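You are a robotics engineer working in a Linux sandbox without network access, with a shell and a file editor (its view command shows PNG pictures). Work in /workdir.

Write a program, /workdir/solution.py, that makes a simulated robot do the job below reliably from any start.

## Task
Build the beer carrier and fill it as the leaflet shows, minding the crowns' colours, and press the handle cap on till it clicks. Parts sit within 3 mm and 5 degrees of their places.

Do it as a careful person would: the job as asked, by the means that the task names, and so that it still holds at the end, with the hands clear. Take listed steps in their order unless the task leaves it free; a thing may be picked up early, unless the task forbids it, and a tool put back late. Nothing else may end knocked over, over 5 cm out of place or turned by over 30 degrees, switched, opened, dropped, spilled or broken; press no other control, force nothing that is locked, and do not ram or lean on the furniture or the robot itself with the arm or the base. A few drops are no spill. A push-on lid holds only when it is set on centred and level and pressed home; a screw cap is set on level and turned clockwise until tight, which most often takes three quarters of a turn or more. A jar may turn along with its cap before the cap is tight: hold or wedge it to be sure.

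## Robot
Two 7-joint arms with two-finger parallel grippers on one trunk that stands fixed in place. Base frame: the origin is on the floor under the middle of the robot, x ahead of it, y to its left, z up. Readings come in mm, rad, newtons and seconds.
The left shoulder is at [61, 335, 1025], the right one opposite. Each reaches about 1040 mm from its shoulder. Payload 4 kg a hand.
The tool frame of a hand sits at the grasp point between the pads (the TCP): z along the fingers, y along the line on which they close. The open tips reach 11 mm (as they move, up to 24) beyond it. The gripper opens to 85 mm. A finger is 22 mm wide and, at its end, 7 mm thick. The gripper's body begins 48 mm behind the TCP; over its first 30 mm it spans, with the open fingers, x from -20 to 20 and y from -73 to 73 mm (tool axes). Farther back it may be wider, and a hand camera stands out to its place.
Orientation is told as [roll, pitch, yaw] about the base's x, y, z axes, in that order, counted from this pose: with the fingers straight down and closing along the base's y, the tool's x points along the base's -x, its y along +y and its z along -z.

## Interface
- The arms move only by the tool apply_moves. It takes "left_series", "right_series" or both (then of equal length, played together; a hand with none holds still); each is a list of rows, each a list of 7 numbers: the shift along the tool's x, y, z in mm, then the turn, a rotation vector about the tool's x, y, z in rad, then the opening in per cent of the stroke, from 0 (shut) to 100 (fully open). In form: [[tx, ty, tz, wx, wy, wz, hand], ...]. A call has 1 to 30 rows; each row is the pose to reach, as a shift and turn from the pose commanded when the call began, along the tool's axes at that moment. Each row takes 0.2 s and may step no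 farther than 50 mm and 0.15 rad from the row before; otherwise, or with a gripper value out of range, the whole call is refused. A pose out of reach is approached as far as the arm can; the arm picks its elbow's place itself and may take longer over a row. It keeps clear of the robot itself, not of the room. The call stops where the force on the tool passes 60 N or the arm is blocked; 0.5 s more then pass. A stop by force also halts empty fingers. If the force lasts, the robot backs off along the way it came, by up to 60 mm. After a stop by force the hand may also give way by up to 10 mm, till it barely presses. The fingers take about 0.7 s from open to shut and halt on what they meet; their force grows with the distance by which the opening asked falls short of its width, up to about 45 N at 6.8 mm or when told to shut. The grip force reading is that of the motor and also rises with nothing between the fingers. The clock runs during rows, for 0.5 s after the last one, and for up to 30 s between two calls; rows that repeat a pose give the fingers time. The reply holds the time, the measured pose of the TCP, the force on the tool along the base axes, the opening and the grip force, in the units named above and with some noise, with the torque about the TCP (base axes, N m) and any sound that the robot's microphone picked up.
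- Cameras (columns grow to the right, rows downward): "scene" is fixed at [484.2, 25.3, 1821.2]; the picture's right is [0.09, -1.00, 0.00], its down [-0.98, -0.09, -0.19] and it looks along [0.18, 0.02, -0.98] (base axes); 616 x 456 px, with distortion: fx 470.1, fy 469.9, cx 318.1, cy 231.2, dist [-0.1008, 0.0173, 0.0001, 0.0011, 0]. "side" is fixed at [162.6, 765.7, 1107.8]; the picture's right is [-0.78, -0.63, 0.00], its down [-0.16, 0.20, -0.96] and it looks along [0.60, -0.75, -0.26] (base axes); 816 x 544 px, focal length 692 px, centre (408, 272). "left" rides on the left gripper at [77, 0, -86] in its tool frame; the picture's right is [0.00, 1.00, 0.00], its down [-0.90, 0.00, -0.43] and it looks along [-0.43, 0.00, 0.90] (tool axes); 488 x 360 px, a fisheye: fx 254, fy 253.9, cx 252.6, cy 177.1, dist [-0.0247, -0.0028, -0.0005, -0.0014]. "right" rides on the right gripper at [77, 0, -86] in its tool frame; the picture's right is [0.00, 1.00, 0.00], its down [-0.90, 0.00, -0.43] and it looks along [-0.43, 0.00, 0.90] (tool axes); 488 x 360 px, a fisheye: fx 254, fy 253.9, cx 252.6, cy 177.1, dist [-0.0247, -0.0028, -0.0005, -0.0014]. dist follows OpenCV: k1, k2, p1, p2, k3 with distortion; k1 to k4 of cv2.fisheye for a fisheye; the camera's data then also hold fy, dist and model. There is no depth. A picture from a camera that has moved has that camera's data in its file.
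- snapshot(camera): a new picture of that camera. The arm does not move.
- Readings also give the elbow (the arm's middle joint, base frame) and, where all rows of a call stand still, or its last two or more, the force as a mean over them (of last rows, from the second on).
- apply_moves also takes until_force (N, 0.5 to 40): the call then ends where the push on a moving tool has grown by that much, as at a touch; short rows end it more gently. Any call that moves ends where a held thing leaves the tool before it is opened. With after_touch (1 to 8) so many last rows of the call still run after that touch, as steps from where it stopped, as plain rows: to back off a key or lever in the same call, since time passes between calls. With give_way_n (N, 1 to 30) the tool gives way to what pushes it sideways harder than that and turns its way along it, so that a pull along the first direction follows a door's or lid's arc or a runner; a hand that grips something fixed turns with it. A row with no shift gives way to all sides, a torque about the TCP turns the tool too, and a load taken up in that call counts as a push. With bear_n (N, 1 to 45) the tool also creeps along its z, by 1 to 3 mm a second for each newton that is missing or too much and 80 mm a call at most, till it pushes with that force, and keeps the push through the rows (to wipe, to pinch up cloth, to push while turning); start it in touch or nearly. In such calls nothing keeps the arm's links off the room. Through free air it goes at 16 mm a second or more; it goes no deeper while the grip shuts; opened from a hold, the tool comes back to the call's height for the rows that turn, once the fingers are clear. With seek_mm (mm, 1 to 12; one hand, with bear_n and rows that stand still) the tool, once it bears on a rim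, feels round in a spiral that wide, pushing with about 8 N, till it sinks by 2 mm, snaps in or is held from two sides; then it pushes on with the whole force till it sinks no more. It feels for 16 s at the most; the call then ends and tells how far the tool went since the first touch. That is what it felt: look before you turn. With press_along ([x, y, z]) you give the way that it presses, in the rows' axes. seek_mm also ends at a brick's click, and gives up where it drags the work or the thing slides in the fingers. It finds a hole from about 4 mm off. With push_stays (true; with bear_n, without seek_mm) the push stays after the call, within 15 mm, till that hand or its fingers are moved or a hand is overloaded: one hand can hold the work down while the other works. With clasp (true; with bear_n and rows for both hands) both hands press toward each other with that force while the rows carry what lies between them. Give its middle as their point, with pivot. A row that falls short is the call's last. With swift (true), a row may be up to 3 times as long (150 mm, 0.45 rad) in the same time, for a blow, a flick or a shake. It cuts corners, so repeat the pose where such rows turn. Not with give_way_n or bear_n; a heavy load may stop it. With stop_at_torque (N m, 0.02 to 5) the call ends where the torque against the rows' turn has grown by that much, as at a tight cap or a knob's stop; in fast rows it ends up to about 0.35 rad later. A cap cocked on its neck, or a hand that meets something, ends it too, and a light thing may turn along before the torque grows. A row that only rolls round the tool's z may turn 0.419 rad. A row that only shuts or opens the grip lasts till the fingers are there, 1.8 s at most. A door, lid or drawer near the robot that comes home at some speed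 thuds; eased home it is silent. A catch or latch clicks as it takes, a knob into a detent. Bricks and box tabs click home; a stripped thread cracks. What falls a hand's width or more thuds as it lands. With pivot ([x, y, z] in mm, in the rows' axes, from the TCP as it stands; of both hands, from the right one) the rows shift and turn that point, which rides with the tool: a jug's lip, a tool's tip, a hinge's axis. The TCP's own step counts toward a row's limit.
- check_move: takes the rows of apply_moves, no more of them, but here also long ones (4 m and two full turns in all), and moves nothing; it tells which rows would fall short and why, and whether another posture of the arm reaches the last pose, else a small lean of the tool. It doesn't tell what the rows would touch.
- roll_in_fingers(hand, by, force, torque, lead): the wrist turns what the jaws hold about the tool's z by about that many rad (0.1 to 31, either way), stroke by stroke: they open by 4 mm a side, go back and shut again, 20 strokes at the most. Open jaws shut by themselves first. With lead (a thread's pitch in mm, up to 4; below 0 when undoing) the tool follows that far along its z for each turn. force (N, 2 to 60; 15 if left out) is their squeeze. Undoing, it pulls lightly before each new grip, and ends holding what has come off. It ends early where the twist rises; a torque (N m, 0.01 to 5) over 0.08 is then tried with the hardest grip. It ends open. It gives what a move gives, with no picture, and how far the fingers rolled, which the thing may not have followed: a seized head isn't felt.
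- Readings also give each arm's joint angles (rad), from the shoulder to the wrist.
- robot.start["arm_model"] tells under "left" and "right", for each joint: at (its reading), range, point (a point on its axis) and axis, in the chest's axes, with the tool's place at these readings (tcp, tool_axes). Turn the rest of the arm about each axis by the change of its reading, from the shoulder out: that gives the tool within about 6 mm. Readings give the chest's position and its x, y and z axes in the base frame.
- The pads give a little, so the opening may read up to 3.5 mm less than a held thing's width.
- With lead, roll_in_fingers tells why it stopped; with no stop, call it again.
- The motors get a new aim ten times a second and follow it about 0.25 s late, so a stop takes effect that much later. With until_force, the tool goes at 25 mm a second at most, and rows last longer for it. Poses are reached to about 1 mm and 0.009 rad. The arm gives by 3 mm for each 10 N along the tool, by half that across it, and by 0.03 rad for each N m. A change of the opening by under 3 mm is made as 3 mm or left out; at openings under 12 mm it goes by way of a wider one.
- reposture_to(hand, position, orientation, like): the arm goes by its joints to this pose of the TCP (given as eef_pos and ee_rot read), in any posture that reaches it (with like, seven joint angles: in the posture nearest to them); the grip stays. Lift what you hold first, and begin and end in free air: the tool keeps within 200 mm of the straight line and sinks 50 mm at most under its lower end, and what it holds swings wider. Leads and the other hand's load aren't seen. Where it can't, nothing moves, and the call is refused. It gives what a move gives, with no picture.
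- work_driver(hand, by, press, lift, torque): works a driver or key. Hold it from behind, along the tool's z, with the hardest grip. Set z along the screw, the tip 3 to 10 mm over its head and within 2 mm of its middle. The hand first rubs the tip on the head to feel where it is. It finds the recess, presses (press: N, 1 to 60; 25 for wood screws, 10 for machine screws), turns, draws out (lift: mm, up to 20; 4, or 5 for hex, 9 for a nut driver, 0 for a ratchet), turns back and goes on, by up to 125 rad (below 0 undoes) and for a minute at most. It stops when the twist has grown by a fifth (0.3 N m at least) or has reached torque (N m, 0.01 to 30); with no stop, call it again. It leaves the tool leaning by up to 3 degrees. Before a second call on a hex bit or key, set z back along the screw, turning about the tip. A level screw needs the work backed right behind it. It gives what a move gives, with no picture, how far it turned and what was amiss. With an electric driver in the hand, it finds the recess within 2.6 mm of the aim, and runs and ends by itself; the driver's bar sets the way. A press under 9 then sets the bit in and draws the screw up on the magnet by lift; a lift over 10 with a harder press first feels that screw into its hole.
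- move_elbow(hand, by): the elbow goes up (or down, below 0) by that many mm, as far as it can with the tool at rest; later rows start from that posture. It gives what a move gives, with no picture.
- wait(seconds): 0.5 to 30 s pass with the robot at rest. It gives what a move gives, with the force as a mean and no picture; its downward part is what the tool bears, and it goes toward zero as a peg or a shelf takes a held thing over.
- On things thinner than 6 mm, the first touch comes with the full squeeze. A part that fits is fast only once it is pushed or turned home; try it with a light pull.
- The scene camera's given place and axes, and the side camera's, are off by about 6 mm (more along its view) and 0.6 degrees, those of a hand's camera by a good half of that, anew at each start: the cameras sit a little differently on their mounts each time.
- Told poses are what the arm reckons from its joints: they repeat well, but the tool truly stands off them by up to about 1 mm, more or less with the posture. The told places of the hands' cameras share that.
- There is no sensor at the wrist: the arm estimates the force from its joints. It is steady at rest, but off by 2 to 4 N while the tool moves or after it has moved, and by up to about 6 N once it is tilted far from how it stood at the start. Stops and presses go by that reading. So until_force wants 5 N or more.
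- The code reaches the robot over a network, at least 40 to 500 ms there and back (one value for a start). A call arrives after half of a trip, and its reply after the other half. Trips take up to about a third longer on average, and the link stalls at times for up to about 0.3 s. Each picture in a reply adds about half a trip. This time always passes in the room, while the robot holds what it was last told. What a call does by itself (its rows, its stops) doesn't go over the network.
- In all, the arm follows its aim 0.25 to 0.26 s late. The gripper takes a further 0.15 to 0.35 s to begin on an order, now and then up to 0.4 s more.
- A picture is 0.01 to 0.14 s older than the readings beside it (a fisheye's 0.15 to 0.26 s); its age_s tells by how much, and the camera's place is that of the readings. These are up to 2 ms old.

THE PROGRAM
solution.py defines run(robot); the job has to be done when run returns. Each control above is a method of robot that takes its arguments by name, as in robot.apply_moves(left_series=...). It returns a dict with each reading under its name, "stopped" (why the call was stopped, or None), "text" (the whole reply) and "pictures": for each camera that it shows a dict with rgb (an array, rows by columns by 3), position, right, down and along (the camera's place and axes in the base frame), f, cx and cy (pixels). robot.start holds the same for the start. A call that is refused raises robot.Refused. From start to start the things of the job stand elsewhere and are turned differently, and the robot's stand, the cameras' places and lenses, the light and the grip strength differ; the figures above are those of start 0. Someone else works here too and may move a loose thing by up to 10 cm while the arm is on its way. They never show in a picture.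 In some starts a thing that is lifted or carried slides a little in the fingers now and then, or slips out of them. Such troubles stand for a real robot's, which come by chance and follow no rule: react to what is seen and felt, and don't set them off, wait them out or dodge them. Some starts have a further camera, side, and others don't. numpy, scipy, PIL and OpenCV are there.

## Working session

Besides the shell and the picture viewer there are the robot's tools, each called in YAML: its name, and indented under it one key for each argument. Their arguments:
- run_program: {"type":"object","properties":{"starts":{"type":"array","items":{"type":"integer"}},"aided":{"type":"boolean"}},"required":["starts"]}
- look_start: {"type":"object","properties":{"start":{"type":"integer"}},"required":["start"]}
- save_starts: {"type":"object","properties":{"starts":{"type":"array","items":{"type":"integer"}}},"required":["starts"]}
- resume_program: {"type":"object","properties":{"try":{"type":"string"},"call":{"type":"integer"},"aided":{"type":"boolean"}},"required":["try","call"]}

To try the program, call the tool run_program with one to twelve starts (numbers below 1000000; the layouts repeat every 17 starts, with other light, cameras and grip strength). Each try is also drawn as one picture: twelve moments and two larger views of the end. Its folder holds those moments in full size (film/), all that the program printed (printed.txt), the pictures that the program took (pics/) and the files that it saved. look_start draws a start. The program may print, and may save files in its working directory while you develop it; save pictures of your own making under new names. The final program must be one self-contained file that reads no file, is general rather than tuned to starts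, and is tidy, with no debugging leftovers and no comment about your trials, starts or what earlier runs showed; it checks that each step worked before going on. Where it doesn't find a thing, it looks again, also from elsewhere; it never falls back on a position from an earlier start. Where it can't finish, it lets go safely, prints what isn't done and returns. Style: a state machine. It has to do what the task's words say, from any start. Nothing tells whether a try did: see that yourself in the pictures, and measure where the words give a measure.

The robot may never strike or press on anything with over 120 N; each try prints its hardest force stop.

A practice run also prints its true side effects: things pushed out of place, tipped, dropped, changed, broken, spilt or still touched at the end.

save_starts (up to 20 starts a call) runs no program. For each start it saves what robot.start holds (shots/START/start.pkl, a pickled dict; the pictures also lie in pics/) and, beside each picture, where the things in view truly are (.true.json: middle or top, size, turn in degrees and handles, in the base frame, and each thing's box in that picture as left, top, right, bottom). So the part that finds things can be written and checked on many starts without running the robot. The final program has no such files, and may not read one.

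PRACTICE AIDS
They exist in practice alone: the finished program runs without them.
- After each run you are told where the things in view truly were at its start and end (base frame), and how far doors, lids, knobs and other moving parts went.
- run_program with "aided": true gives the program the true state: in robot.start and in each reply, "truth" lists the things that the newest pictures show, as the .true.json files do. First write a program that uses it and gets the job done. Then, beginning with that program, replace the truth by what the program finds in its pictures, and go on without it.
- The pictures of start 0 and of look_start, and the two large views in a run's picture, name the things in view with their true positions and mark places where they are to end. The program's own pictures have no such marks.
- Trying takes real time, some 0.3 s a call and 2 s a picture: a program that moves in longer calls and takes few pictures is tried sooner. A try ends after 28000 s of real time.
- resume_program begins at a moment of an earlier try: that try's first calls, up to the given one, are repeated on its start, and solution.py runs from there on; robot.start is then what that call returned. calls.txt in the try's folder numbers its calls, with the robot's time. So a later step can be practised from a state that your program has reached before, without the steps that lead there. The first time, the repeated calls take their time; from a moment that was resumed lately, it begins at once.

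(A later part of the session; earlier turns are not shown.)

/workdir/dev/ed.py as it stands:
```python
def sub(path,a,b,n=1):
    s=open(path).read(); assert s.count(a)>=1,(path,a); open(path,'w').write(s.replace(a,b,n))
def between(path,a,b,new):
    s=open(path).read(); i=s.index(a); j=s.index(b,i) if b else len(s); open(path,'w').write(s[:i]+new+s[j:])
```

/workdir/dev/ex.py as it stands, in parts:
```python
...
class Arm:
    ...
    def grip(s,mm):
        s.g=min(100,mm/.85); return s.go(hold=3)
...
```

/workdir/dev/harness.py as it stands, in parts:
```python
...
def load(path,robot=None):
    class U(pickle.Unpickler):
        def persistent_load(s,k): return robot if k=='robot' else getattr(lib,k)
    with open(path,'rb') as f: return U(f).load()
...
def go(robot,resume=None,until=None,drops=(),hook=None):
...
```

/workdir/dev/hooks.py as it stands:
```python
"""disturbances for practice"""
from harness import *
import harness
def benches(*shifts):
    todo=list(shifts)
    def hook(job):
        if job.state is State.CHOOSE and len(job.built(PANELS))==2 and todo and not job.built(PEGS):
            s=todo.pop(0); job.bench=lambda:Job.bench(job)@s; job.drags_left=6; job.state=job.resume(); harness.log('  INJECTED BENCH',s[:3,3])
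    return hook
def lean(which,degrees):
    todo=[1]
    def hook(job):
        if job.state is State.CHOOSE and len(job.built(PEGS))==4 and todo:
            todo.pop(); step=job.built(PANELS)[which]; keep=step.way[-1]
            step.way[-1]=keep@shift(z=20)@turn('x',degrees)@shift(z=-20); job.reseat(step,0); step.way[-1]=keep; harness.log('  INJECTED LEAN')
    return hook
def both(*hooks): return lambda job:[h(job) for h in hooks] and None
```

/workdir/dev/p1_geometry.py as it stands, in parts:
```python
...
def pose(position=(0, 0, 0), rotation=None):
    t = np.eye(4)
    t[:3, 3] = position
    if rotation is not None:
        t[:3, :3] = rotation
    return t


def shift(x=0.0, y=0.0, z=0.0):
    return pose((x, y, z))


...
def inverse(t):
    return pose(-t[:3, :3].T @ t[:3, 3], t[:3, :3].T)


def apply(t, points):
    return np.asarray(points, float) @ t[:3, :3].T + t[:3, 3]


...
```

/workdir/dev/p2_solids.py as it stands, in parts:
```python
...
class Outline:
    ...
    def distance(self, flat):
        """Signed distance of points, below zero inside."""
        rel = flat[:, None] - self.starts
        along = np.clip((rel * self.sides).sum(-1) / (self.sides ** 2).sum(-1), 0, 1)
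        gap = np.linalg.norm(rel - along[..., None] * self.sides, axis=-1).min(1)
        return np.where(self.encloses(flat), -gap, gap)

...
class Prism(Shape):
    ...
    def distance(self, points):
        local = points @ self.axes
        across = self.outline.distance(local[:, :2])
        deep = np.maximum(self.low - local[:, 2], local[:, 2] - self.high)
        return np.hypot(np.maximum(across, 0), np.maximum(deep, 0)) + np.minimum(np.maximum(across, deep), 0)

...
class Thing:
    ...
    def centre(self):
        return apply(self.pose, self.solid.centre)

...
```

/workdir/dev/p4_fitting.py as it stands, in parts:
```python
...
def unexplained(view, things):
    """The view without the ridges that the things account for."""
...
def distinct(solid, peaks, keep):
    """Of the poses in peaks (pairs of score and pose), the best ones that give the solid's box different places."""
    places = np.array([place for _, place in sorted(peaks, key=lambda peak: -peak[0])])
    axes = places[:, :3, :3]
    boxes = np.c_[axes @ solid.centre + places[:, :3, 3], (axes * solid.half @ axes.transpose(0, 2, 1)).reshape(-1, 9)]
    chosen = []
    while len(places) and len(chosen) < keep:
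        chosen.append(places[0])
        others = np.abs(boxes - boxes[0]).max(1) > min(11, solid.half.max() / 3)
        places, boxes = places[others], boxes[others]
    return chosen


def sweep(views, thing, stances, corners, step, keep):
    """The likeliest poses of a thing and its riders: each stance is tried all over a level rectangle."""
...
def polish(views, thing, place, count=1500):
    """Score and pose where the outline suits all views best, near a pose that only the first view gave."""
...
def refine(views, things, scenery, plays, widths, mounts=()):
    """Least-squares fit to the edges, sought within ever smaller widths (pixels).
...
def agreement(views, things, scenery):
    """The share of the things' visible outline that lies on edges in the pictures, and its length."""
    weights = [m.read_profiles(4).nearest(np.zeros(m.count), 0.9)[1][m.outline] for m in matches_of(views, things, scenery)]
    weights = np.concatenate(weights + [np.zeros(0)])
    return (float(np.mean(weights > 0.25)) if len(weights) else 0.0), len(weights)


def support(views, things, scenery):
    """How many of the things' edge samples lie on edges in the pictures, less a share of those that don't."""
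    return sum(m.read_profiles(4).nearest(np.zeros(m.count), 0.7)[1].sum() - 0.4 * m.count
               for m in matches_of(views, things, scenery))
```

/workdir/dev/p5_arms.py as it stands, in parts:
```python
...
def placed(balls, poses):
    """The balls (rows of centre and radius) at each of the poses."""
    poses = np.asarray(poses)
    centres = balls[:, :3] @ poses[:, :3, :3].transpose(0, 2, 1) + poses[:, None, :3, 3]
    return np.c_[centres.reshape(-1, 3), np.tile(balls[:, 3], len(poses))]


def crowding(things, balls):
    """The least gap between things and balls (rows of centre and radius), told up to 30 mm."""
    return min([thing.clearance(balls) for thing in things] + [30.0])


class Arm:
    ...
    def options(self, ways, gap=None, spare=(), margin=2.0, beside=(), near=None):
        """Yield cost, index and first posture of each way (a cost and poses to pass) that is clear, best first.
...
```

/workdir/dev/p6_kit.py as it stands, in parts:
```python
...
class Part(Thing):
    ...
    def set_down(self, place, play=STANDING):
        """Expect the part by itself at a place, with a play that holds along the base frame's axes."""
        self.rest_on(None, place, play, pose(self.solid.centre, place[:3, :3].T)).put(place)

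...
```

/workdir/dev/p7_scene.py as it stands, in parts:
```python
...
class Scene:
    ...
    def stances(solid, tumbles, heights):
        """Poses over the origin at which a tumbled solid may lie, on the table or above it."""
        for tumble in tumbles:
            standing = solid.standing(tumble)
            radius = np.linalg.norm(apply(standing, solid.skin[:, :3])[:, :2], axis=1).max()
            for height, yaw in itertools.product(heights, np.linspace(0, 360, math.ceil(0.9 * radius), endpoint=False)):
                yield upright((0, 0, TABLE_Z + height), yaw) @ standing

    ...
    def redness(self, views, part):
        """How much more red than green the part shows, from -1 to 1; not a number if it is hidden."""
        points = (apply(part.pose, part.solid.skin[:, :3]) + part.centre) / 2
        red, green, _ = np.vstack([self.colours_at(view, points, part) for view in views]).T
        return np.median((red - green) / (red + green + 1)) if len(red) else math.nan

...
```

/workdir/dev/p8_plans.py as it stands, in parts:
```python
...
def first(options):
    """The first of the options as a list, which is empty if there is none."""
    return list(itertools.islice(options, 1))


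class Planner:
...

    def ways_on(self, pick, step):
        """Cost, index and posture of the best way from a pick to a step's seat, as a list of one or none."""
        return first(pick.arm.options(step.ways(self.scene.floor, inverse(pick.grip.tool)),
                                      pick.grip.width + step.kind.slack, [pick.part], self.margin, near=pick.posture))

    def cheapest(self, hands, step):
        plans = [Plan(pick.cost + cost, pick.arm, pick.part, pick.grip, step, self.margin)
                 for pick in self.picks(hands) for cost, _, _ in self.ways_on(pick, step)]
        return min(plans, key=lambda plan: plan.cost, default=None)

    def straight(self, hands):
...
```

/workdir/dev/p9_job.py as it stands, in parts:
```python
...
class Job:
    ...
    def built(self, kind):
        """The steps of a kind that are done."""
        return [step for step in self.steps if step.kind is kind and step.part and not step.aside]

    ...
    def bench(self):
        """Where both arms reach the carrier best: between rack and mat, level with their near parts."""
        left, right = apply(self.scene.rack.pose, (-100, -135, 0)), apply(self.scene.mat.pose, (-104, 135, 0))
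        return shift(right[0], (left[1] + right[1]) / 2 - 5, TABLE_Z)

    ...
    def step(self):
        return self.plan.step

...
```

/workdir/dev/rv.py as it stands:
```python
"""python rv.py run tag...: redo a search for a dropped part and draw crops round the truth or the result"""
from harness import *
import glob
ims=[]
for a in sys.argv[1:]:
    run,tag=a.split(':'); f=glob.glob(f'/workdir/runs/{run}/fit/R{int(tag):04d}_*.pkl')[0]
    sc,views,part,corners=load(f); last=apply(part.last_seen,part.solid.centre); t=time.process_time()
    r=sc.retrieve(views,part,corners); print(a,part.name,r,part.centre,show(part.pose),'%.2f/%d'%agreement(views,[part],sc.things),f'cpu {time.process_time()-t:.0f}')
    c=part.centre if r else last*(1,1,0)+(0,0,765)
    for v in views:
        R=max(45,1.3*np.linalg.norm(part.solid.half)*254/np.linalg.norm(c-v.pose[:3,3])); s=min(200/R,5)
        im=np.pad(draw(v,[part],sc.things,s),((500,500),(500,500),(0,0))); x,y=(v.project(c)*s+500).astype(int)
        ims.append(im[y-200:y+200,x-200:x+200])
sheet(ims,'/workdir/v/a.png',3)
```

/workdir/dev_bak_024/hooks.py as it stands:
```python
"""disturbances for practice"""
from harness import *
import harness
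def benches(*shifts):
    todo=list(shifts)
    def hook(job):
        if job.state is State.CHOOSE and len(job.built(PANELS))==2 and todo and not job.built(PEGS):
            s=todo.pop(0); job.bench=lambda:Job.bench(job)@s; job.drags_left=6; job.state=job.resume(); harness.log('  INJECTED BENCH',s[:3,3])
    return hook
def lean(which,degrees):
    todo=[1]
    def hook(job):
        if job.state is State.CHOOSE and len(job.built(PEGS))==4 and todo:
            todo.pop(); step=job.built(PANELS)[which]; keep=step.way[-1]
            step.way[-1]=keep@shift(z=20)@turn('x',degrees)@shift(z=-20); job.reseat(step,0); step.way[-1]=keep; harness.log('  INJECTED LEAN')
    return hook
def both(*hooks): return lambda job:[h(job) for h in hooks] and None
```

View /workdir/v/a.png

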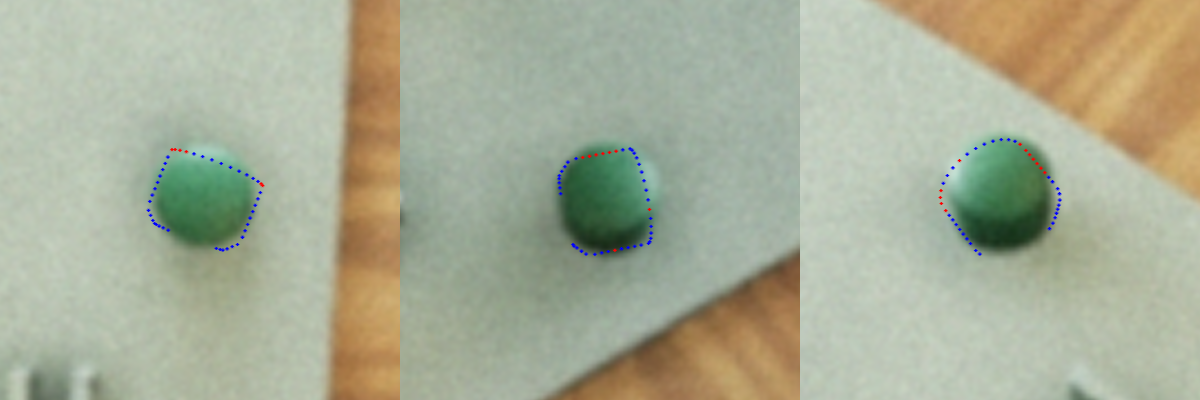

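```bash
cd /workdir/dev; cat rall.py; cat > an117b.py <<'E'
from harness import *
import glob
sc,views,part,corners=load(glob.glob('/workdir/runs/024_start117/fit/R0712_*.pkl')[0])
others=[t for t in sc.things if t is not part]; bare=[unexplained(v,others) for v in views]
body = np.vstack([part.solid.skin, (*part.solid.centre, -part.solid.distance(part.solid.centre[None])[0])])
def rep(place,tag):
    part.set_down(place,TUMBLED); refine(views,[part],sc.things,{},COARSE)
    print(tag,part.centre,np.round(part.pose[:3,2],2),'sup %.1f'%support(bare,[part],sc.things),'%.2f/%d'%agreement(views,[part],sc.things),'crowd %.1f'%crowding(others+[sc.table],placed(body,[part.pose])),'red %.2f %.2f'%(sc.redness(views,part),part.redness))
rep(shift(704,-367,748.7),'upright')
t=time.process_time()
rough=sweep(bare,part,sc.stances(part.solid,RESTING,LEVELS),corners,5,60); print(len(rough),time.process_time()-t)
for p in rough[:10]: print(apply(p,part.solid.centre),p[:3,2])
pol=[polish(bare,part,p) for p in rough]; print(time.process_time()-t)
for s,p in sorted(pol,key=lambda e:-e[0])[:8]: print(round(s),apply(p,part.solid.centre),p[:3,2])
for p in distinct(part.solid,pol,8): rep(p,'d')
E
OMP_NUM_THREADS=1 python an117b.py; cat p2_solids.py | sed -n 1,265p
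```

```text
"""redo all saved searches, compare with the truth"""
from harness import *
import glob
for f in sys.argv[1:]:
    sc,views,part,corners=load(f); t=time.process_time()
    part.redness={'peg':.25,'cap':-.45}.get(part.name,math.nan) if math.isnan(getattr(part,'redness',math.nan)) else part.redness
    r=sc.retrieve(views,part,corners)
    tr=[np.array(x['centre']) for x in getattr(sc,'truth',[]) if part.name in x['name'] and 'centre' in x]
    print(f[-30:],part.name,r,part.centre.round(),'%.2f/%d'%agreement(views,[part],sc.things),'red %.2f'%sc.redness(views,part),'miss',min([np.linalg.norm(c-part.centre) for c in tr],default=np.nan).round() if tr else '-',f'cpu {time.process_time()-t:.0f}',flush=True)
upright [ 705.72 -368.1   758.91] [0. 0. 1.] sup 50.3 0.93/128 crowd 0.1 red -0.30 -0.28
60 27.141205482
[ 706.67 -366.6   753.17] [-0.71  0.71  0.  ]
[ 701.67 -366.6   761.87] [0.92 0.38 0.  ]
[ 706.67 -366.6   747.55] [ 0. -0. -1.]
[ 706.67 -371.6   753.17] [-0.71 -0.71  0.  ]
[ 646.67 -219.93  753.17] [0. 1. 0.]
[ 641.67 -319.93  753.17] [0. 1. 0.]
[ 646.67 -214.93  747.55] [ 0. -0. -1.]
[ 646.67 -219.93  761.87] [0. 1. 0.]
[ 646.67 -269.93  753.17] [0.38 0.92 0.  ]
[ 706.67 -366.6   759.85] [0. 0. 1.]
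37.736221463
117 [ 705.1  -366.92  755.97] [-0.89  0.46 -0.07]
116 [ 704.37 -367.7   753.86] [ 0.14  0.12 -0.98]
114 [ 704.1  -368.03  757.35] [ 0.89  0.46 -0.02]
109 [ 703.88 -368.22  757.63] [ 0.96  0.29 -0.  ]
108 [ 704.94 -368.11  752.08] [ 0.08  0.06 -1.  ]
106 [ 703.99 -368.44  758.19] [0.96 0.27 0.1 ]
103 [ 705.34 -369.44  757.03] [ 0.4  -0.89  0.21]
103 [ 703.75 -368.81  758.12] [-0.9  -0.43  0.03]
d [ 705.43 -367.33  757.27] [-0.88  0.46 -0.12] sup 13.9 0.82/130 crowd -4.0 red -0.30 -0.28
d [ 639.86 -318.68  745.22] [0.04 1.   0.05] sup 2.9 0.92/12 crowd -7.8 red -0.05 -0.28
d [ 643.73 -269.27  744.34] [ 0.06  1.   -0.05] sup 2.3 0.93/14 crowd -9.3 red -0.06 -0.28
d [ 647.02 -215.37  752.26] [0.08 0.98 0.19] sup -2.6 0.66/90 crowd -4.0 red -0.06 -0.28
d [ 645.99 -220.56  747.58] [-0.05 -0.38 -0.92] sup -3.2 0.76/71 crowd -4.6 red -0.06 -0.28
d [ 653.69 -588.59  750.37] [ 0.07 -0.5  -0.86] sup -27.4 0.57/137 crowd -13.5 red 0.21 -0.28
d [ 651.26 -591.08  747.28] [ 1.    0.1  -0.01] sup 13.5 0.55/158 crowd -14.9 red 0.19 -0.28
d [ 622.48 -587.16  769.17] [-0.87  0.21  0.44] sup -5.3 0.57/162 crowd -13.2 red 0.16 -0.28
# ----------------------------------------------------------------------------
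# Solids: every thing is a union of extruded or turned outlines
# ----------------------------------------------------------------------------

ALONG_Z = np.eye(3)
ALONG_Y = np.array([[1.0, 0, 0], [0, 0, -1], [0, 1, 0]])
ALONG_X = np.array([[0.0, 0, 1], [1, 0, 0], [0, 1, 0]])


class Outline:
    """A flat shape with holes."""

    def __init__(self, border, holes=()):
        self.rings = [self.wound(border, 1)] + [self.wound(hole, -1) for hole in holes]
        self.starts = np.vstack(self.rings)
        self.sides = np.vstack([np.roll(ring, -1, 0) - ring for ring in self.rings])

    @staticmethod
    def wound(ring, sense):
        ring = np.array(ring, float)
        following = np.roll(ring, -1, 0)
        area = np.sum(ring[:, 0] * following[:, 1] - ring[:, 1] * following[:, 0])
        return ring if area * sense > 0 else ring[::-1]

    def encloses(self, flat):
        rel = flat[:, None] - self.starts
        spans = (rel[..., 1] < 0) != (rel[..., 1] < self.sides[:, 1])
        left = (self.sides[:, 0] * rel[..., 1] - self.sides[:, 1] * rel[..., 0]) * self.sides[:, 1] > 0
        return (spans & left).sum(1) % 2 == 1

    def distance(self, flat):
        """Signed distance of points, below zero inside."""
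        rel = flat[:, None] - self.starts
        along = np.clip((rel * self.sides).sum(-1) / (self.sides ** 2).sum(-1), 0, 1)
        gap = np.linalg.norm(rel - along[..., None] * self.sides, axis=-1).min(1)
        return np.where(self.encloses(flat), -gap, gap)

    def meets(self, first, way):
        """Which of the segments touch the shape."""
        rel = self.starts - first[:, None]
        det = way[:, None, 0] * self.sides[:, 1] - way[:, None, 1] * self.sides[:, 0]
        det[np.abs(det) < 1e-9] = 1e-9
        on_way = (rel[..., 0] * self.sides[:, 1] - rel[..., 1] * self.sides[:, 0]) / det
        on_side = (rel[..., 0] * way[:, None, 1] - rel[..., 1] * way[:, None, 0]) / det
        crosses = ((on_way > 0) & (on_way < 1) & (on_side >= 0) & (on_side <= 1)).any(1)
        return crosses | self.encloses(first + way / 2)


def edge_samples(a, b, first, second, sharp, spacing):
    """Rows of point, direction, both faces' normals and whether the edge is sharp."""
    length = np.linalg.norm(b - a)
    trim = 1.0 if length > 6 else 0.0
    count = int(max(1, round((length - 2 * trim) / (spacing if length > 25 else spacing / 2))))
    steps = trim + (np.arange(count) + 0.5) * (length - 2 * trim) / count
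    return np.c_[a + np.outer(steps, (b - a) / length), np.tile(np.r_[(b - a) / length, first, second, sharp], (count, 1))]


def through_box(box, points, eye):
    """The sight lines from the points to the eye, and at which shares of them they enter and leave the box."""
    ray = eye - points
    ray[np.abs(ray) < 1e-6] = 1e-6
    limits = (box[:, None] - points) / ray
    return ray, np.maximum(limits.min(0).max(1), 0), np.minimum(limits.max(0).min(1), 1)


class Shape:
    """Part of a solid; its axes map its own (u, v, depth) to the solid's."""

    def blocks(self, points, eye):
        """Which sight lines from the points to the eye pass through the shape."""
        local = points @ self.axes
        ray, enter, leave = through_box(self.box, local, eye @ self.axes)
        hit = leave > enter
        if hit.any():
            hit[hit] = self.meets(local[hit] + ray[hit] * enter[hit, None], ray[hit] * (leave - enter)[hit, None])
        return hit

    def edges(self, spacing):
        rows = np.vstack([edge_samples(*edge, spacing) for edge in self.lines()])
        rows[:, :12] = (rows[:, :12].reshape(-1, 3) @ self.axes.T).reshape(-1, 12)
        return rows


class Prism(Shape):
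    """An outline extruded from low to high."""

    def __init__(self, border, low, high, axes=ALONG_Z, holes=()):
        self.outline, self.low, self.high, self.axes = Outline(border, holes), low, high, axes
        self.box = np.array([np.r_[self.outline.starts.min(0), low], np.r_[self.outline.starts.max(0), high]])

    def distance(self, points):
        local = points @ self.axes
        across = self.outline.distance(local[:, :2])
        deep = np.maximum(self.low - local[:, 2], local[:, 2] - self.high)
        return np.hypot(np.maximum(across, 0), np.maximum(deep, 0)) + np.minimum(np.maximum(across, deep), 0)

    def meets(self, first, way):
        return self.outline.meets(first[:, :2], way[:, :2])

    def lines(self):
        for ring in self.outline.rings:
            sides = unit(np.roll(ring, -1, 0) - ring)
            normals = np.c_[sides[:, 1], -sides[:, 0], np.zeros(len(ring))]
            for i, corner in enumerate(ring):
                following = ring[(i + 1) % len(ring)]
                yield np.r_[corner, self.low], np.r_[following, self.low], normals[i], -UP, 1
                yield np.r_[corner, self.high], np.r_[following, self.high], normals[i], UP, 1
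                yield (np.r_[corner, self.low], np.r_[corner, self.high], normals[i - 1], normals[i],
                       normals[i - 1] @ normals[i] < 0.5)


class Turned(Shape):
    """A profile of (radius, depth) from the axis round to the axis, turned about it."""

    FACETS = 32

    def __init__(self, profile, axes=ALONG_Z):
        self.profile, self.outline, self.axes = np.array(profile, float), Outline(mirrored(profile)), axes
        (_, low), (radius, high) = self.profile.min(0), self.profile.max(0)
        self.box = np.array([[-radius, -radius, low], [radius, radius, high]])

    @staticmethod
    def flat(local):
        return np.c_[np.hypot(local[:, 0], local[:, 1]), local[:, 2]]

    def distance(self, points):
        return self.outline.distance(self.flat(points @ self.axes))

    def meets(self, first, way):
        along = first[:, None] + np.linspace(0.03, 0.97, 12)[:, None] * way[:, None]
        return self.outline.encloses(self.flat(along.reshape(-1, 3))).reshape(len(first), -1).any(1)

    def lines(self):
        sides = unit(np.diff(self.profile, axis=0))
        normals = np.c_[sides[:, 1], -sides[:, 0]]

        def spun(flat, facet):
            angle = facet * 2 * math.pi / self.FACETS
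            return np.array([flat[0] * math.cos(angle), flat[0] * math.sin(angle), flat[1]])

        for facet in range(self.FACETS):
            for i, (corner, following) in enumerate(zip(self.profile, self.profile[1:])):
                if i > 0:
                    yield (spun(corner, facet), spun(corner, facet + 1), spun(normals[i - 1], facet + 0.5),
                           spun(normals[i], facet + 0.5), normals[i - 1] @ normals[i] < 0.5)
                if abs(corner[1] - following[1]) > 2.5 and min(corner[0], following[0]) > 0:
                    yield (spun(corner, facet), spun(following, facet), spun(normals[i], facet - 0.5),
                           spun(normals[i], facet + 0.5), 0)


class Solid:
    """A union of shapes; crisp tells from their points which edges show well in pictures."""

    def __init__(self, shapes, spacing=4.0, crisp=None):
        self.shapes, self.spacing, self.crisp = shapes, spacing, crisp
        corners = np.vstack([shape.box @ shape.axes.T for shape in shapes])
        self.box = np.array([corners.min(0), corners.max(0)])
        self.centre, self.half = self.box.mean(0), (self.box[1] - self.box[0]) / 2

    def edges(self):
        """Edge samples, without the seams where two shapes join."""
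        kept = []
        for shape in self.shapes:
            rows = shape.edges(self.spacing)
            for other in self.shapes:
                for sense in (1, -1) if other is not shape else ():
                    rows = rows[other.distance(rows[:, :3] + 0.2 * sense * (rows[:, 6:9] - rows[:, 9:12])) > -0.1]
            kept.append(rows)
        rows = np.vstack(kept)
        return rows if self.crisp is None else rows[self.crisp(*rows[:, :3].T)]

    def skin(self):
        """A few points, as balls without size, that stand for the solid where it is carried."""
        points = np.vstack([shape.edges(10.0)[:, :3] for shape in self.shapes])
        points = points[np.unique(np.floor(points / 9), axis=0, return_index=True)[1]]
        return np.c_[points, np.zeros(len(points))]

    def standing(self, stance):
        """The pose in which the solid, turned by a stance, stands on the origin."""
        x, y, _ = apply(stance, self.centre)
        return shift(-x, -y, -apply(stance, self.skin[:, :3])[:, 2].min()) @ stance

    def distance(self, points):
        return np.min([shape.distance(points) for shape in self.shapes], 0)

    def blocks(self, points, eye):
        _, enter, leave = through_box(self.box, points, eye)
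        hit = leave > enter
        if hit.any():
            hit[hit] = np.any([shape.blocks(points[hit], eye) for shape in self.shapes], 0)
        return hit


class Thing:
    """A solid at a pose, and where it is expected: within its play of a seat on its anchor."""

    def __init__(self, name, solid, place=None):
        self.name, self.solid, self.pose = name, solid, np.eye(4) if place is None else place
        self.anchor, self.riders, self.hints = None, [], []
        self.seat, self.play, self.pivot = self.pose, np.zeros(6), np.eye(4)

    def rest_on(self, anchor, seat, play, pivot=np.eye(4)):
        """Without an anchor the seat is in the base frame; the play holds along and about the pivot's axes."""
        if self.anchor is not None:
            self.anchor.riders.remove(self)
        self.anchor, self.seat, self.play, self.pivot = anchor, seat, np.array(play, float), pivot
        if anchor is not None:
            anchor.riders.append(self)
        return self

    @property
    def expected(self):
        return self.seat if self.anchor is None else self.anchor.pose @ self.seat

    @property
    def centre(self):
        return apply(self.pose, self.solid.centre)

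    @property
    def family(self):
        return [self] + [thing for rider in self.riders for thing in rider.family]

    def move_to(self, place):
        change = place @ inverse(self.pose)
        for thing in self.family:
            moved = change @ thing.pose
            thing.pose = pose(moved[:3, 3], Rotation.from_matrix(moved[:3, :3]).as_matrix())

    def put(self, place):
        """Move it to a place and expect it there from now on, with its riders in their seats."""
        self.move_to(place)
        for rider in self.family[1:]:
            rider.pose = rider.expected
        self.seat = self.pose if self.anchor is None else inverse(self.anchor.pose) @ self.pose

    def blocks(self, points, eye):
        back = inverse(self.pose)
        return self.solid.blocks(apply(back, points), apply(back, eye))

    def clearance(self, balls, within=30.0):
        """The least gap to any of the balls (rows of centre and radius), told up to a limit."""
        local = apply(inverse(self.pose), balls[:, :3])
        box = self.solid.box
        rough = np.linalg.norm(np.maximum(np.maximum(box[0] - local, local - box[1]), 0), axis=1) - balls[:, 3]
        near = rough < within
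        return min(within, (self.solid.distance(local[near]) - balls[near, 3]).min()) if near.any() else within


def rectangle(u0, u1, v0, v1):
    return [(u0, v0), (u1, v0), (u1, v1), (u0, v1)]


def circle(radius, u=0.0, v=0.0, corners=32):
    angles = np.arange(corners) * 2 * np.pi / corners
    return np.c_[u + radius * np.cos(angles), v + radius * np.sin(angles)]


def mirrored(half):
    return list(half) + [(-u, v) for u, v in reversed(half) if u != 0]


def block(x0, x1, y0, y1, z0, z1):
    return Prism(rectangle(x0, x1, y0, y1), z0, z1)
```

```bash
cd /workdir/dev; python - <<'E'
from ed import *
sub('p4_fitting.py','''    axes = places[:, :3, :3]
    boxes = np.c_[axes @ solid.centre + places[:, :3, 3], (axes * solid.half @ axes.transpose(0, 2, 1)).reshape(-1, 9)]''','''    axes, shape = places[:, :3, :3], solid.half * max(1, 12 / np.ptp(solid.half))
    boxes = np.c_[axes @ solid.centre + places[:, :3, 3], (axes * shape @ axes.transpose(0, 2, 1)).reshape(-1, 9)]''')
between('p8_plans.py','    def ways_on(self','    def cheapest(','''    def ways_on(self, pick, step):
        """Cost, index and posture of the best way from a pick to a step's seat, as a list of one or none.

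        The way has to be clear both for the opened hand and for the shut one."""
        arm, width, ways = pick.arm, pick.grip.width, step.ways(self.scene.floor, inverse(pick.grip.tool))
        shut = functools.cache(lambda index: any(arm.options([ways[index]], width, [pick.part], self.margin - 1)))
        opened = arm.options(ways, width + step.kind.slack, [pick.part], self.margin, near=pick.posture)
        return first(option for option in opened if shut(option[1]))

''')
sub('hooks.py','s=todo.pop(0); job.bench=lambda:Job.bench(job)@s;','s=todo.pop(0); BENCH[0]=s;')
sub('hooks.py','def benches(*shifts):','BENCH=[np.eye(4)]; _bench=Job.bench; Job.bench=lambda job:_bench(job)@BENCH[0]\ndef benches(*shifts):\n    BENCH[0]=np.eye(4)')
E
cat ed.py; sed -n 58,75p p8_plans.py; cat p0_head.py; python --version; OMP_NUM_THREADS=1 python rv.py 024_start117:0712; cat ../solution.py
```

```text
def sub(path,a,b,n=1):
    s=open(path).read(); assert s.count(a)>=1,(path,a); open(path,'w').write(s.replace(a,b,n))
def between(path,a,b,new):
    s=open(path).read(); i=s.index(a); j=s.index(b,i) if b else len(s); open(path,'w').write(s[:i]+new+s[j:])
        return self.ways_to(arm, part, part.grips)

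    def ways_on(self, pick, step):
        """Cost, index and posture of the best way from a pick to a step's seat, as a list of one or none.

        The way has to be clear both for the opened hand and for the shut one."""
        arm, width, ways = pick.arm, pick.grip.width, step.ways(self.scene.floor, inverse(pick.grip.tool))
        shut = functools.cache(lambda index: any(arm.options([ways[index]], width, [pick.part], self.margin - 1)))
        opened = arm.options(ways, width + step.kind.slack, [pick.part], self.margin, near=pick.posture)
        return first(option for option in opened if shut(option[1]))

    def cheapest(self, hands, step):
        plans = [Plan(pick.cost + cost, pick.arm, pick.part, pick.grip, step, self.margin)
                 for pick in self.picks(hands) for cost, _, _ in self.ways_on(pick, step)]
        return min(plans, key=lambda plan: plan.cost, default=None)

    def straight(self, hands):
        return self.cheapest(hands, self.step)
"""Builds the beer carrier, fills it as the leaflet shows and presses the handle's cap on."""

import collections
import contextlib
import copy
import enum
import functools
import itertools
import math

import cv2
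import numpy as np
from scipy.sparse.csgraph import dijkstra
from scipy.spatial.distance import cdist
from scipy.spatial.transform import Rotation
Python 3.13.15
024_start117:0712 cap True [ 705.68 -368.39  758.92] [ 705.64 -368.32  747.77] rpy [  -0.37    0.17 -131.12] 0.91/128 cpu 43
import sys,os; sys.path.insert(0,'/workdir/dev')
import harness
from hooks import *
def run(robot):
    n=int(os.getcwd().split('start')[-1].split('_')[0])
    hook={113:benches(shift(y=11),shift()),114:benches(shift(-6,-10),shift()),115:lean(1,3.5),116:lean(0,-3.5),117:lean(1,-3.5)}.get(n)
    harness.go(robot,hook=hook)
```

```bash
cd /workdir; cat > solution.py <<'E'
import sys,os; sys.path.insert(0,'/workdir/dev')
import harness
def run(robot):
    harness.go(robot,resume=('024_start117',699))
E
grep -n -E "^ *69[6-9]|^ *70[01]" runs/024_start117/calls.txt | cut -c1-150; ls runs | tail -12
```

```text
696:696 1422.0 s reposture_to
697:697 1423.0 s wait
698:698 1423.1 s snapshot
699:699 1426.4 s reposture_to
700:700 1429.5 s reposture_to
701:701 1430.6 s wait
022_start107
023_start101
024_start101
024_start107
024_start111
024_start113
024_start114
024_start115
024_start116
024_start117
024_start118
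024_start119
```

```bash
cd /workdir; sed -n 686,697p runs/024_start117/calls.txt; grep -c REFUSED runs/024_start117/log.txt
```

```text
686 1405.7 s reposture_to
687 1406.8 s wait
688 1406.8 s snapshot
689 1410.5 s reposture_to
690 1411.6 s wait
691 1411.6 s snapshot
692 1416.8 s reposture_to
693 1417.8 s wait
694 1417.8 s snapshot
695 1419.9 s apply_moves
696 1422.0 s reposture_to
697 1423.0 s wait
5
```

resume_program:
  try: "024_start117"
  call: 694
  aided: true

```text
start 117: the program ran to its end; ended at 1558 s after 60 calls; force stops 0; side effects: none; picture: runs/025_start117/film.png
truly, at the start (base frame, mm): carrier floor middle [680.0, 21.0, 752.0], turned -94.0 degrees; end panel middle [674.0, 437.0, 872.0], turned 2.0 degrees; end panel middle [676.0, 395.0, 872.0], turned 2.0 degrees; side rail middle [677.0, 353.0, 779.0], turned 2.0 degrees; side rail middle [678.0, 314.0, 779.0], turned 2.0 degrees; long divider middle [679.0, 275.0, 779.0], turned 2.0 degrees; cross divider middle [680.0, 236.0, 779.0], turned 2.0 degrees; cross divider middle [682.0, 197.0, 779.0], turned 2.0 degrees; locking peg middle [649.0, -166.0, 772.0], turned -93.0 degrees; locking peg middle [646.0, -218.0, 772.0], turned -93.0 degrees; locking peg middle [643.0, -270.0, 772.0], turned -93.0 degrees; locking peg middle [640.0, -321.0, 772.0], turned -93.0 degrees; stout beer bottle middle [736.0, -186.0, 834.0], turned -143.0 degrees; pale beer bottle middle [731.0, -276.0, 834.0], turned -118.0 degrees; amber beer bottle middle [726.0, -365.0, 834.0], turned -93.0 degrees; pale beer bottle middle [824.0, -191.0, 834.0], turned -68.0 degrees
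truly, at the end (base frame, mm): carrier floor middle [617.0, 22.0, 752.0], turned -90.0 degrees; end panel middle [617.0, 124.0, 864.0], turned 0.0 degrees; end panel middle [617.0, -79.0, 863.0], turned 0.0 degrees; side rail middle [684.0, 22.0, 810.0], turned -90.0 degrees; side rail middle [550.0, 22.0, 810.0], turned -90.0 degrees; long divider middle [617.0, 22.0, 810.0], turned -90.0 degrees; cross divider middle [617.0, -11.0, 810.0], turned 0.0 degrees; cross divider middle [617.0, 56.0, 810.0], turned 0.0 degrees; locking peg middle [654.0, -91.0, 768.0], turned -90.0 degrees; locking peg middle [653.0, 135.0, 768.0], turned -91.0 degrees; locking peg middle [581.0, -91.0, 768.0], turned -90.0 degrees; locking peg middle [581.0, 136.0, 768.0], turned -90.0 degrees; stout beer bottle middle [650.0, 23.0, 849.0], turned -103.0 degrees; pale beer bottle middle [653.0, 89.0, 849.0], turned -51.0 degrees; amber beer bottle middle [653.0, -43.0, 849.0], turned -50.0 degrees; pale beer bottle middle [584.0, -45.0, 849.0], turned -102.0 degrees
done 21 of 21
```

```bash
cd /workdir; cat solution.py; grep -E "^==|PRINT|INJECT|RETRIEVE|plan |placed|  err|heard" runs/025_start117/log.txt | cut -c1-200
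```

```text
import sys,os; sys.path.insert(0,'/workdir/dev')
import harness
def run(robot):
    harness.go(robot,resume=('024_start117',699))
== retrieve @699 t1417 handle cap
  err floor [-2.1  0.8 -0.2]
  RETRIEVE R0712_4 cap True [ 705.63 -368.3   747.81] rpy [  -0.44    0.74 -100.95] centre [ 705.68 -368.46  758.96] 0.94/123 cpu 38.9
== choose @712 t1440 
  plan handle cap right part 18 grip [0] margin 2.5 cost 2.4
== fetch @712 t1440 handle cap
== measure @721 t1491 handle cap
== choose @724 t1492 
== carry @724 t1492 handle cap
== align @726 t1498 handle cap
  err floor [0.5 0.4 2.6]
== press_cap @730 t1503 handle cap
     | heard: snap
== release @736 t1513 handle cap
== check @738 t1516 handle cap
  err floor [0.2 0.1 2.8]
  placed handle cap [-0.8 0.6 -1.2 | -0.0 -0.4 -0.0] floor [616.78  21.89 737.22] rpy [0.05 0.01 0.09]
== choose @741 t1517 
== finish @741 t1517 handle cap
== inspect @744 t1525 handle cap
  err floor [-0.9  0.2  0.5]
```

View /workdir/runs/025_start117/film.png

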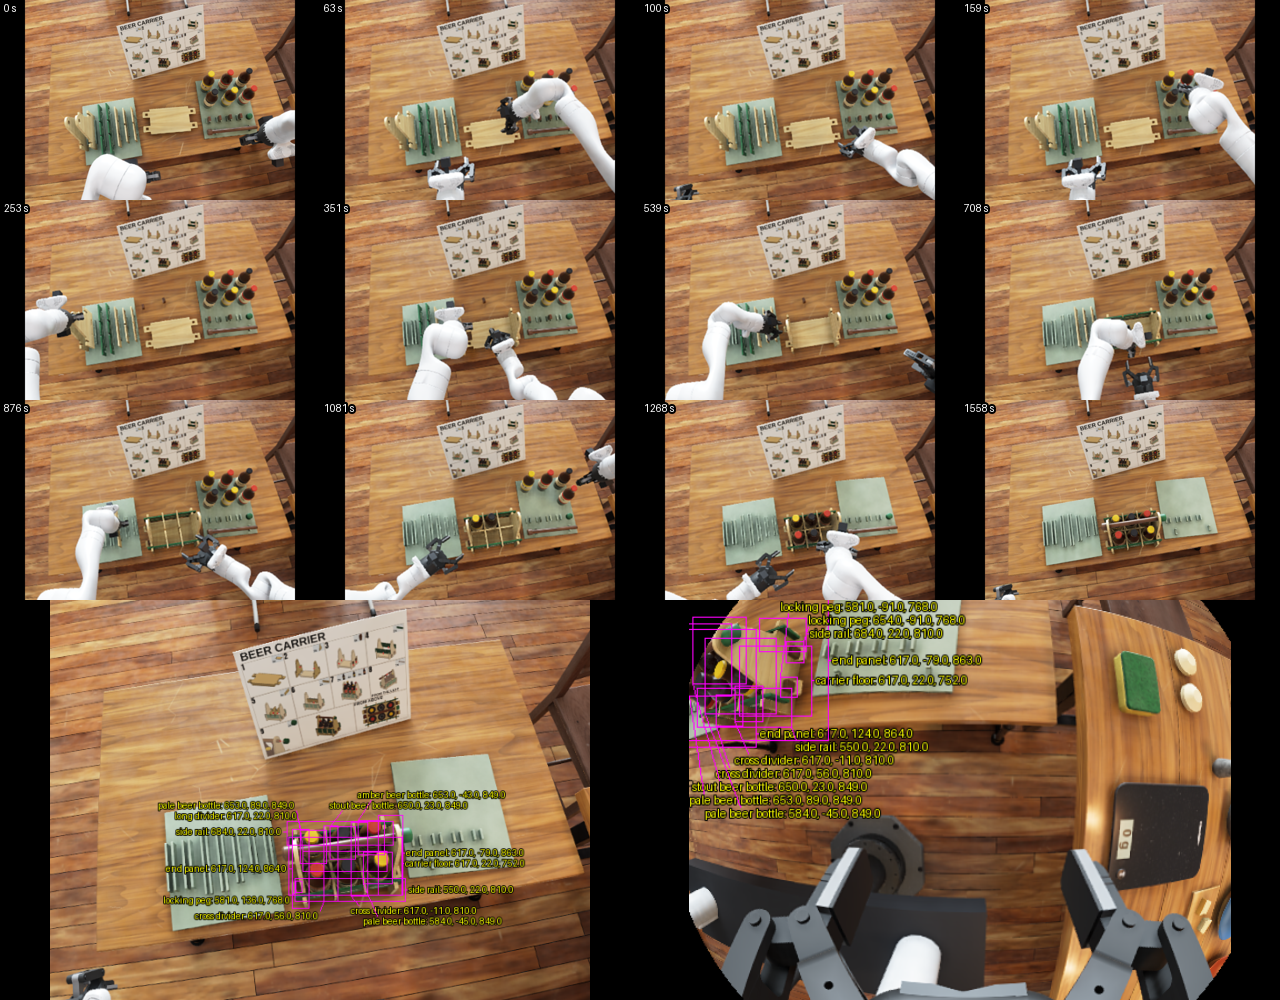

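```bash
cd /workdir; cat > solution.py <<'E'
import sys,os; sys.path.insert(0,'/workdir/dev')
import harness
from hooks import *
def run(robot):
    n=int(os.getcwd().split('start')[-1].split('_')[0])
    hook={113:benches(shift(y=11),shift()),114:benches(shift(-6,-10),shift())}.get(n)
    harness.go(robot,hook=hook,until=lambda job:len(job.built(RAILS))==2)
E
cd dev; (OMP_NUM_THREADS=1 nohup python dry.py q 0 1 2 3 4 5 6 7 8 9 10 11 12 13 14 15 16 > /tmp/dry_all.txt 2>&1 &); sleep 1; echo started
```

```text
started
```

run_program:
  starts: [113,114]
  aided: true

```text
start 113: the program ran to its end; ended at 1067 s after 518 calls; force stops 0; side effects: none; picture: runs/026_start113/film.png
truly, at the start (base frame, mm): carrier floor middle [677.0, 29.0, 752.0], turned -80.0 degrees; end panel middle [725.0, 445.0, 872.0], turned -2.0 degrees; end panel middle [723.0, 403.0, 872.0], turned -2.0 degrees; side rail middle [722.0, 361.0, 779.0], turned -2.0 degrees; side rail middle [721.0, 322.0, 779.0], turned -2.0 degrees; long divider middle [719.0, 283.0, 779.0], turned -2.0 degrees; cross divider middle [718.0, 244.0, 779.0], turned -2.0 degrees; cross divider middle [717.0, 205.0, 779.0], turned -2.0 degrees; locking peg middle [632.0, -170.0, 772.0], turned -90.0 degrees; locking peg middle [632.0, -222.0, 772.0], turned -90.0 degrees; locking peg middle [632.0, -274.0, 772.0], turned -90.0 degrees; locking peg middle [632.0, -326.0, 772.0], turned -90.0 degrees; stout beer bottle middle [720.0, -185.0, 834.0], turned -140.0 degrees; pale beer bottle middle [720.0, -275.0, 834.0], turned -115.0 degrees; amber beer bottle middle [720.0, -365.0, 834.0], turned -90.0 degrees; pale beer bottle middle [808.0, -185.0, 834.0], turned -65.0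 degrees
truly, at the end (base frame, mm): carrier floor middle [595.0, 28.0, 752.0], turned -90.0 degrees; end panel middle [596.0, -74.0, 863.0], turned 0.0 degrees; end panel middle [595.0, 130.0, 863.0], turned 0.0 degrees; side rail middle [662.0, 28.0, 810.0], turned -90.0 degrees; side rail middle [528.0, 28.0, 810.0], turned -90.0 degrees; long divider middle [719.0, 283.0, 779.0], turned -2.0 degrees; cross divider middle [718.0, 244.0, 779.0], turned -2.0 degrees; cross divider middle [716.0, 205.0, 779.0], turned -2.0 degrees; locking peg middle [559.0, -86.0, 768.0], turned -90.0 degrees; locking peg middle [631.0, 141.0, 768.0], turned 90.0 degrees; locking peg middle [631.0, -85.0, 768.0], turned -90.0 degrees; locking peg middle [559.0, 141.0, 768.0], turned -90.0 degrees; stout beer bottle middle [720.0, -185.0, 834.0], turned -140.0 degrees; pale beer bottle middle [720.0, -275.0, 834.0], turned -115.0 degrees; amber beer bottle middle [720.0, -365.0, 834.0], turned -90.0 degrees; pale beer bottle middle [808.0, -185.0, 834.0], turned -65.0 degrees
set_floor: the floor is not where it was
true_up: the right end panel is 9.1 mm out at its foot and 9.4 mm at its top
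true_up: the left end panel is 1.6 mm out at its foot and 22.4 mm at its top
true_up: the right end panel is 6.5 mm out at its foot and 6.1 mm at its top
done 10 of 21

start 114: the program ran to its end; ended at 1048 s after 526 calls; force stops 0; side effects: none; picture: runs/026_start114/film.png
truly, at the start (base frame, mm): carrier floor middle [710.0, 26.0, 752.0], turned -92.0 degrees; end panel middle [697.0, 458.0, 872.0], turned 6.0 degrees; end panel middle [701.0, 416.0, 872.0], turned 6.0 degrees; side rail middle [705.0, 374.0, 779.0], turned 6.0 degrees; side rail middle [709.0, 335.0, 779.0], turned 6.0 degrees; long divider middle [713.0, 296.0, 779.0], turned 6.0 degrees; cross divider middle [716.0, 258.0, 779.0], turned 6.0 degrees; cross divider middle [720.0, 219.0, 779.0], turned 6.0 degrees; locking peg middle [616.0, -166.0, 772.0], turned -93.0 degrees; locking peg middle [613.0, -218.0, 772.0], turned -93.0 degrees; locking peg middle [611.0, -270.0, 772.0], turned -93.0 degrees; locking peg middle [608.0, -321.0, 772.0], turned -93.0 degrees; stout beer bottle middle [703.0, -186.0, 834.0], turned -143.0 degrees; pale beer bottle middle [698.0, -275.0, 834.0], turned -118.0 degrees; amber beer bottle middle [693.0, -365.0, 834.0], turned -93.0 degrees; pale beer bottle middle [791.0, -190.0, 834.0], turned -68.0 degrees
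truly, at the end (base frame, mm): carrier floor middle [582.0, 29.0, 752.0], turned -91.0 degrees; end panel middle [583.0, 131.0, 863.0], turned -1.0 degrees; end panel middle [581.0, -72.0, 863.0], turned -1.0 degrees; side rail middle [649.0, 29.0, 810.0], turned -90.0 degrees; side rail middle [515.0, 30.0, 810.0], turned -91.0 degrees; long divider middle [712.0, 298.0, 779.0], turned 6.0 degrees; cross divider middle [716.0, 259.0, 779.0], turned 6.0 degrees; cross divider middle [720.0, 220.0, 779.0], turned 6.0 degrees; locking peg middle [616.0, -84.0, 768.0], turned -91.0 degrees; locking peg middle [619.0, 142.0, 768.0], turned -91.0 degrees; locking peg middle [544.0, -83.0, 768.0], turned -91.0 degrees; locking peg middle [547.0, 143.0, 768.0], turned -91.0 degrees; stout beer bottle middle [703.0, -185.0, 834.0], turned -143.0 degrees; pale beer bottle middle [698.0, -275.0, 834.0], turned -118.0 degrees; amber beer bottle middle [693.0, -365.0, 834.0], turned -93.0 degrees; pale beer bottle middle [791.0, -190.0, 834.0], turned -68.0 degrees
true_up: the left end panel is 3.4 mm out at its foot and -8.3 mm at its top
set_floor: the floor is not where it was
set_floor: the floor is not where it was
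true_up: the right end panel is 9.8 mm out at its foot and 11.7 mm at its top
done 10 of 21
```

```bash
cd /workdir; cat /tmp/dry_all.txt | cut -c1-200 | tail -40; for s in 113 114; do echo == $s; grep -E "^== (set_floor|search|true_up|retrieve|back_out|regrip)|PRINT|INJECT|RETRIEVE" runs/026_start$s/log.txt | cut -c1-200; done
```

```text
handle cap                 r part18 grip0 cost 1.7 m2.5 | fetch 3x 6s cpu0.4 carry 2x 5s cpu0.3 len 322 off 0 top 962 inspect 9x 22s cpu0.4
start 0 done 21 of 21 transit 810s cpu 78s calls 539
handle cap                 r part18 grip0 cost 1.7 m2.5 | fetch 2x 4s cpu0.3 carry 2x 5s cpu0.3 len 333 off 0 top 962 inspect 10x 24s cpu0.5
start 1 done 21 of 21 transit 820s cpu 79s calls 537
handle cap                 r part18 grip0 cost 1.7 m2.5 | fetch 3x 6s cpu0.4 carry 3x 6s cpu0.3 len 427 off 0 top 962 inspect 9x 22s cpu0.5
start 2 done 21 of 21 transit 803s cpu 83s calls 538
handle cap                 r part18 grip0 cost 1.6 m2.5 | fetch 3x 6s cpu0.4 carry 2x 5s cpu0.3 len 317 off 0 top 962 inspect 9x 21s cpu0.4
start 3 done 21 of 21 transit 805s cpu 75s calls 537
handle cap                 r part18 grip0 cost 1.7 m2.5 | fetch 2x 4s cpu0.3 carry 2x 5s cpu0.3 len 330 off 0 top 962 inspect 8x 21s cpu0.4
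start 4 done 21 of 21 transit 834s cpu 68s calls 539
handle cap                 r part18 grip0 cost 1.6 m2.5 | fetch 3x 6s cpu0.3 carry 3x 6s cpu0.3 len 346 off 0 top 962 inspect 9x 21s cpu0.3
start 5 done 21 of 21 transit 807s cpu 81s calls 541
handle cap                 r part18 grip0 cost 1.7 m2.5 | fetch 3x 6s cpu0.4 carry 3x 6s cpu0.3 len 348 off 0 top 962 inspect 9x 21s cpu0.5
start 6 done 21 of 21 transit 809s cpu 88s calls 541
handle cap                 r part18 grip0 cost 1.6 m2.5 | fetch 3x 6s cpu0.4 carry 2x 5s cpu0.3 len 318 off 0 top 962 inspect 9x 22s cpu0.4
start 7 done 21 of 21 transit 809s cpu 83s calls 540
handle cap                 r part18 grip0 cost 1.6 m2.5 | fetch 2x 4s cpu0.4 carry 2x 5s cpu0.3 len 322 off 0 top 962 inspect 9x 22s cpu0.4
start 8 done 21 of 21 transit 808s cpu 89s calls 539
handle cap                 r part18 grip0 cost 1.6 m2.5 | fetch 3x 6s cpu0.4 carry 2x 5s cpu0.3 len 318 off 0 top 962 inspect 8x 20s cpu0.4
start 9 done 21 of 21 transit 807s cpu 75s calls 541
handle cap                 r part18 grip0 cost 1.7 m2.5 | fetch 2x 4s cpu0.4 carry 2x 5s cpu0.3 len 329 off 0 top 962 inspect 9x 22s cpu0.5
start 10 done 21 of 21 transit 846s cpu 79s calls 547
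handle cap                 r part18 grip0 cost 1.6 m2.5 | fetch 3x 6s cpu0.4 carry 2x 5s cpu0.3 len 319 off 0 top 962 inspect 9x 21s cpu0.4
start 11 done 21 of 21 transit 816s cpu 83s calls 547
handle cap                 r part18 grip0 cost 1.7 m2.5 | fetch 2x 4s cpu0.3 carry 2x 5s cpu0.3 len 322 off 0 top 962 inspect 8x 21s cpu0.4
start 12 done 21 of 21 transit 823s cpu 70s calls 539
handle cap                 r part18 grip0 cost 1.6 m2.5 | fetch 3x 6s cpu0.4 carry 3x 6s cpu0.3 len 343 off 0 top 962 inspect 9x 21s cpu0.4
start 13 done 21 of 21 transit 789s cpu 74s calls 535
handle cap                 r part18 grip0 cost 1.6 m2.5 | fetch 3x 6s cpu0.4 carry 2x 5s cpu0.3 len 324 off 0 top 962 inspect 8x 20s cpu0.4
start 14 done 21 of 21 transit 801s cpu 83s calls 538
handle cap                 r part18 grip0 cost 1.6 m2.5 | fetch 3x 6s cpu0.4 carry 2x 5s cpu0.3 len 313 off 0 top 962 inspect 9x 21s cpu0.4
start 15 done 21 of 21 transit 791s cpu 82s calls 536
handle cap                 r part18 grip0 cost 1.6 m2.5 | fetch 3x 6s cpu0.4 carry 2x 5s cpu0.3 len 321 off 0 top 962 inspect 8x 20s cpu0.4
start 16 done 21 of 21 transit 809s cpu 74s calls 536
== 113
== set_floor @14 t34 
  INJECTED BENCH [ 0. 11.  0.]
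== set_floor @202 t414 left end panel
PRINT set_floor: the floor is not where it was
== search @217 t444 left end panel
== true_up @221 t454 left end panel
PRINT true_up: the right end panel is 9.1 mm out at its foot and 9.4 mm at its top
PRINT true_up: the left end panel is 1.6 mm out at its foot and 22.4 mm at its top
  INJECTED BENCH [0. 0. 0.]
== set_floor @287 t605 left end panel
== true_up @301 t634 left end panel
PRINT true_up: the right end panel is 6.5 mm out at its foot and 6.1 mm at its top
== 114
== set_floor @13 t32 
  INJECTED BENCH [ -6. -10.   0.]
== set_floor @202 t403 left end panel
== true_up @217 t430 left end panel
PRINT true_up: the left end panel is 3.4 mm out at its foot and -8.3 mm at its top
  INJECTED BENCH [0. 0. 0.]
== set_floor @263 t528 left end panel
PRINT set_floor: the floor is not where it was
== search @277 t556 left end panel
== set_floor @285 t573 left end panel
PRINT set_floor: the floor is not where it was
== search @298 t599 left end panel
== true_up @302 t608 left end panel
PRINT true_up: the right end panel is 9.8 mm out at its foot and 11.7 mm at its top
```

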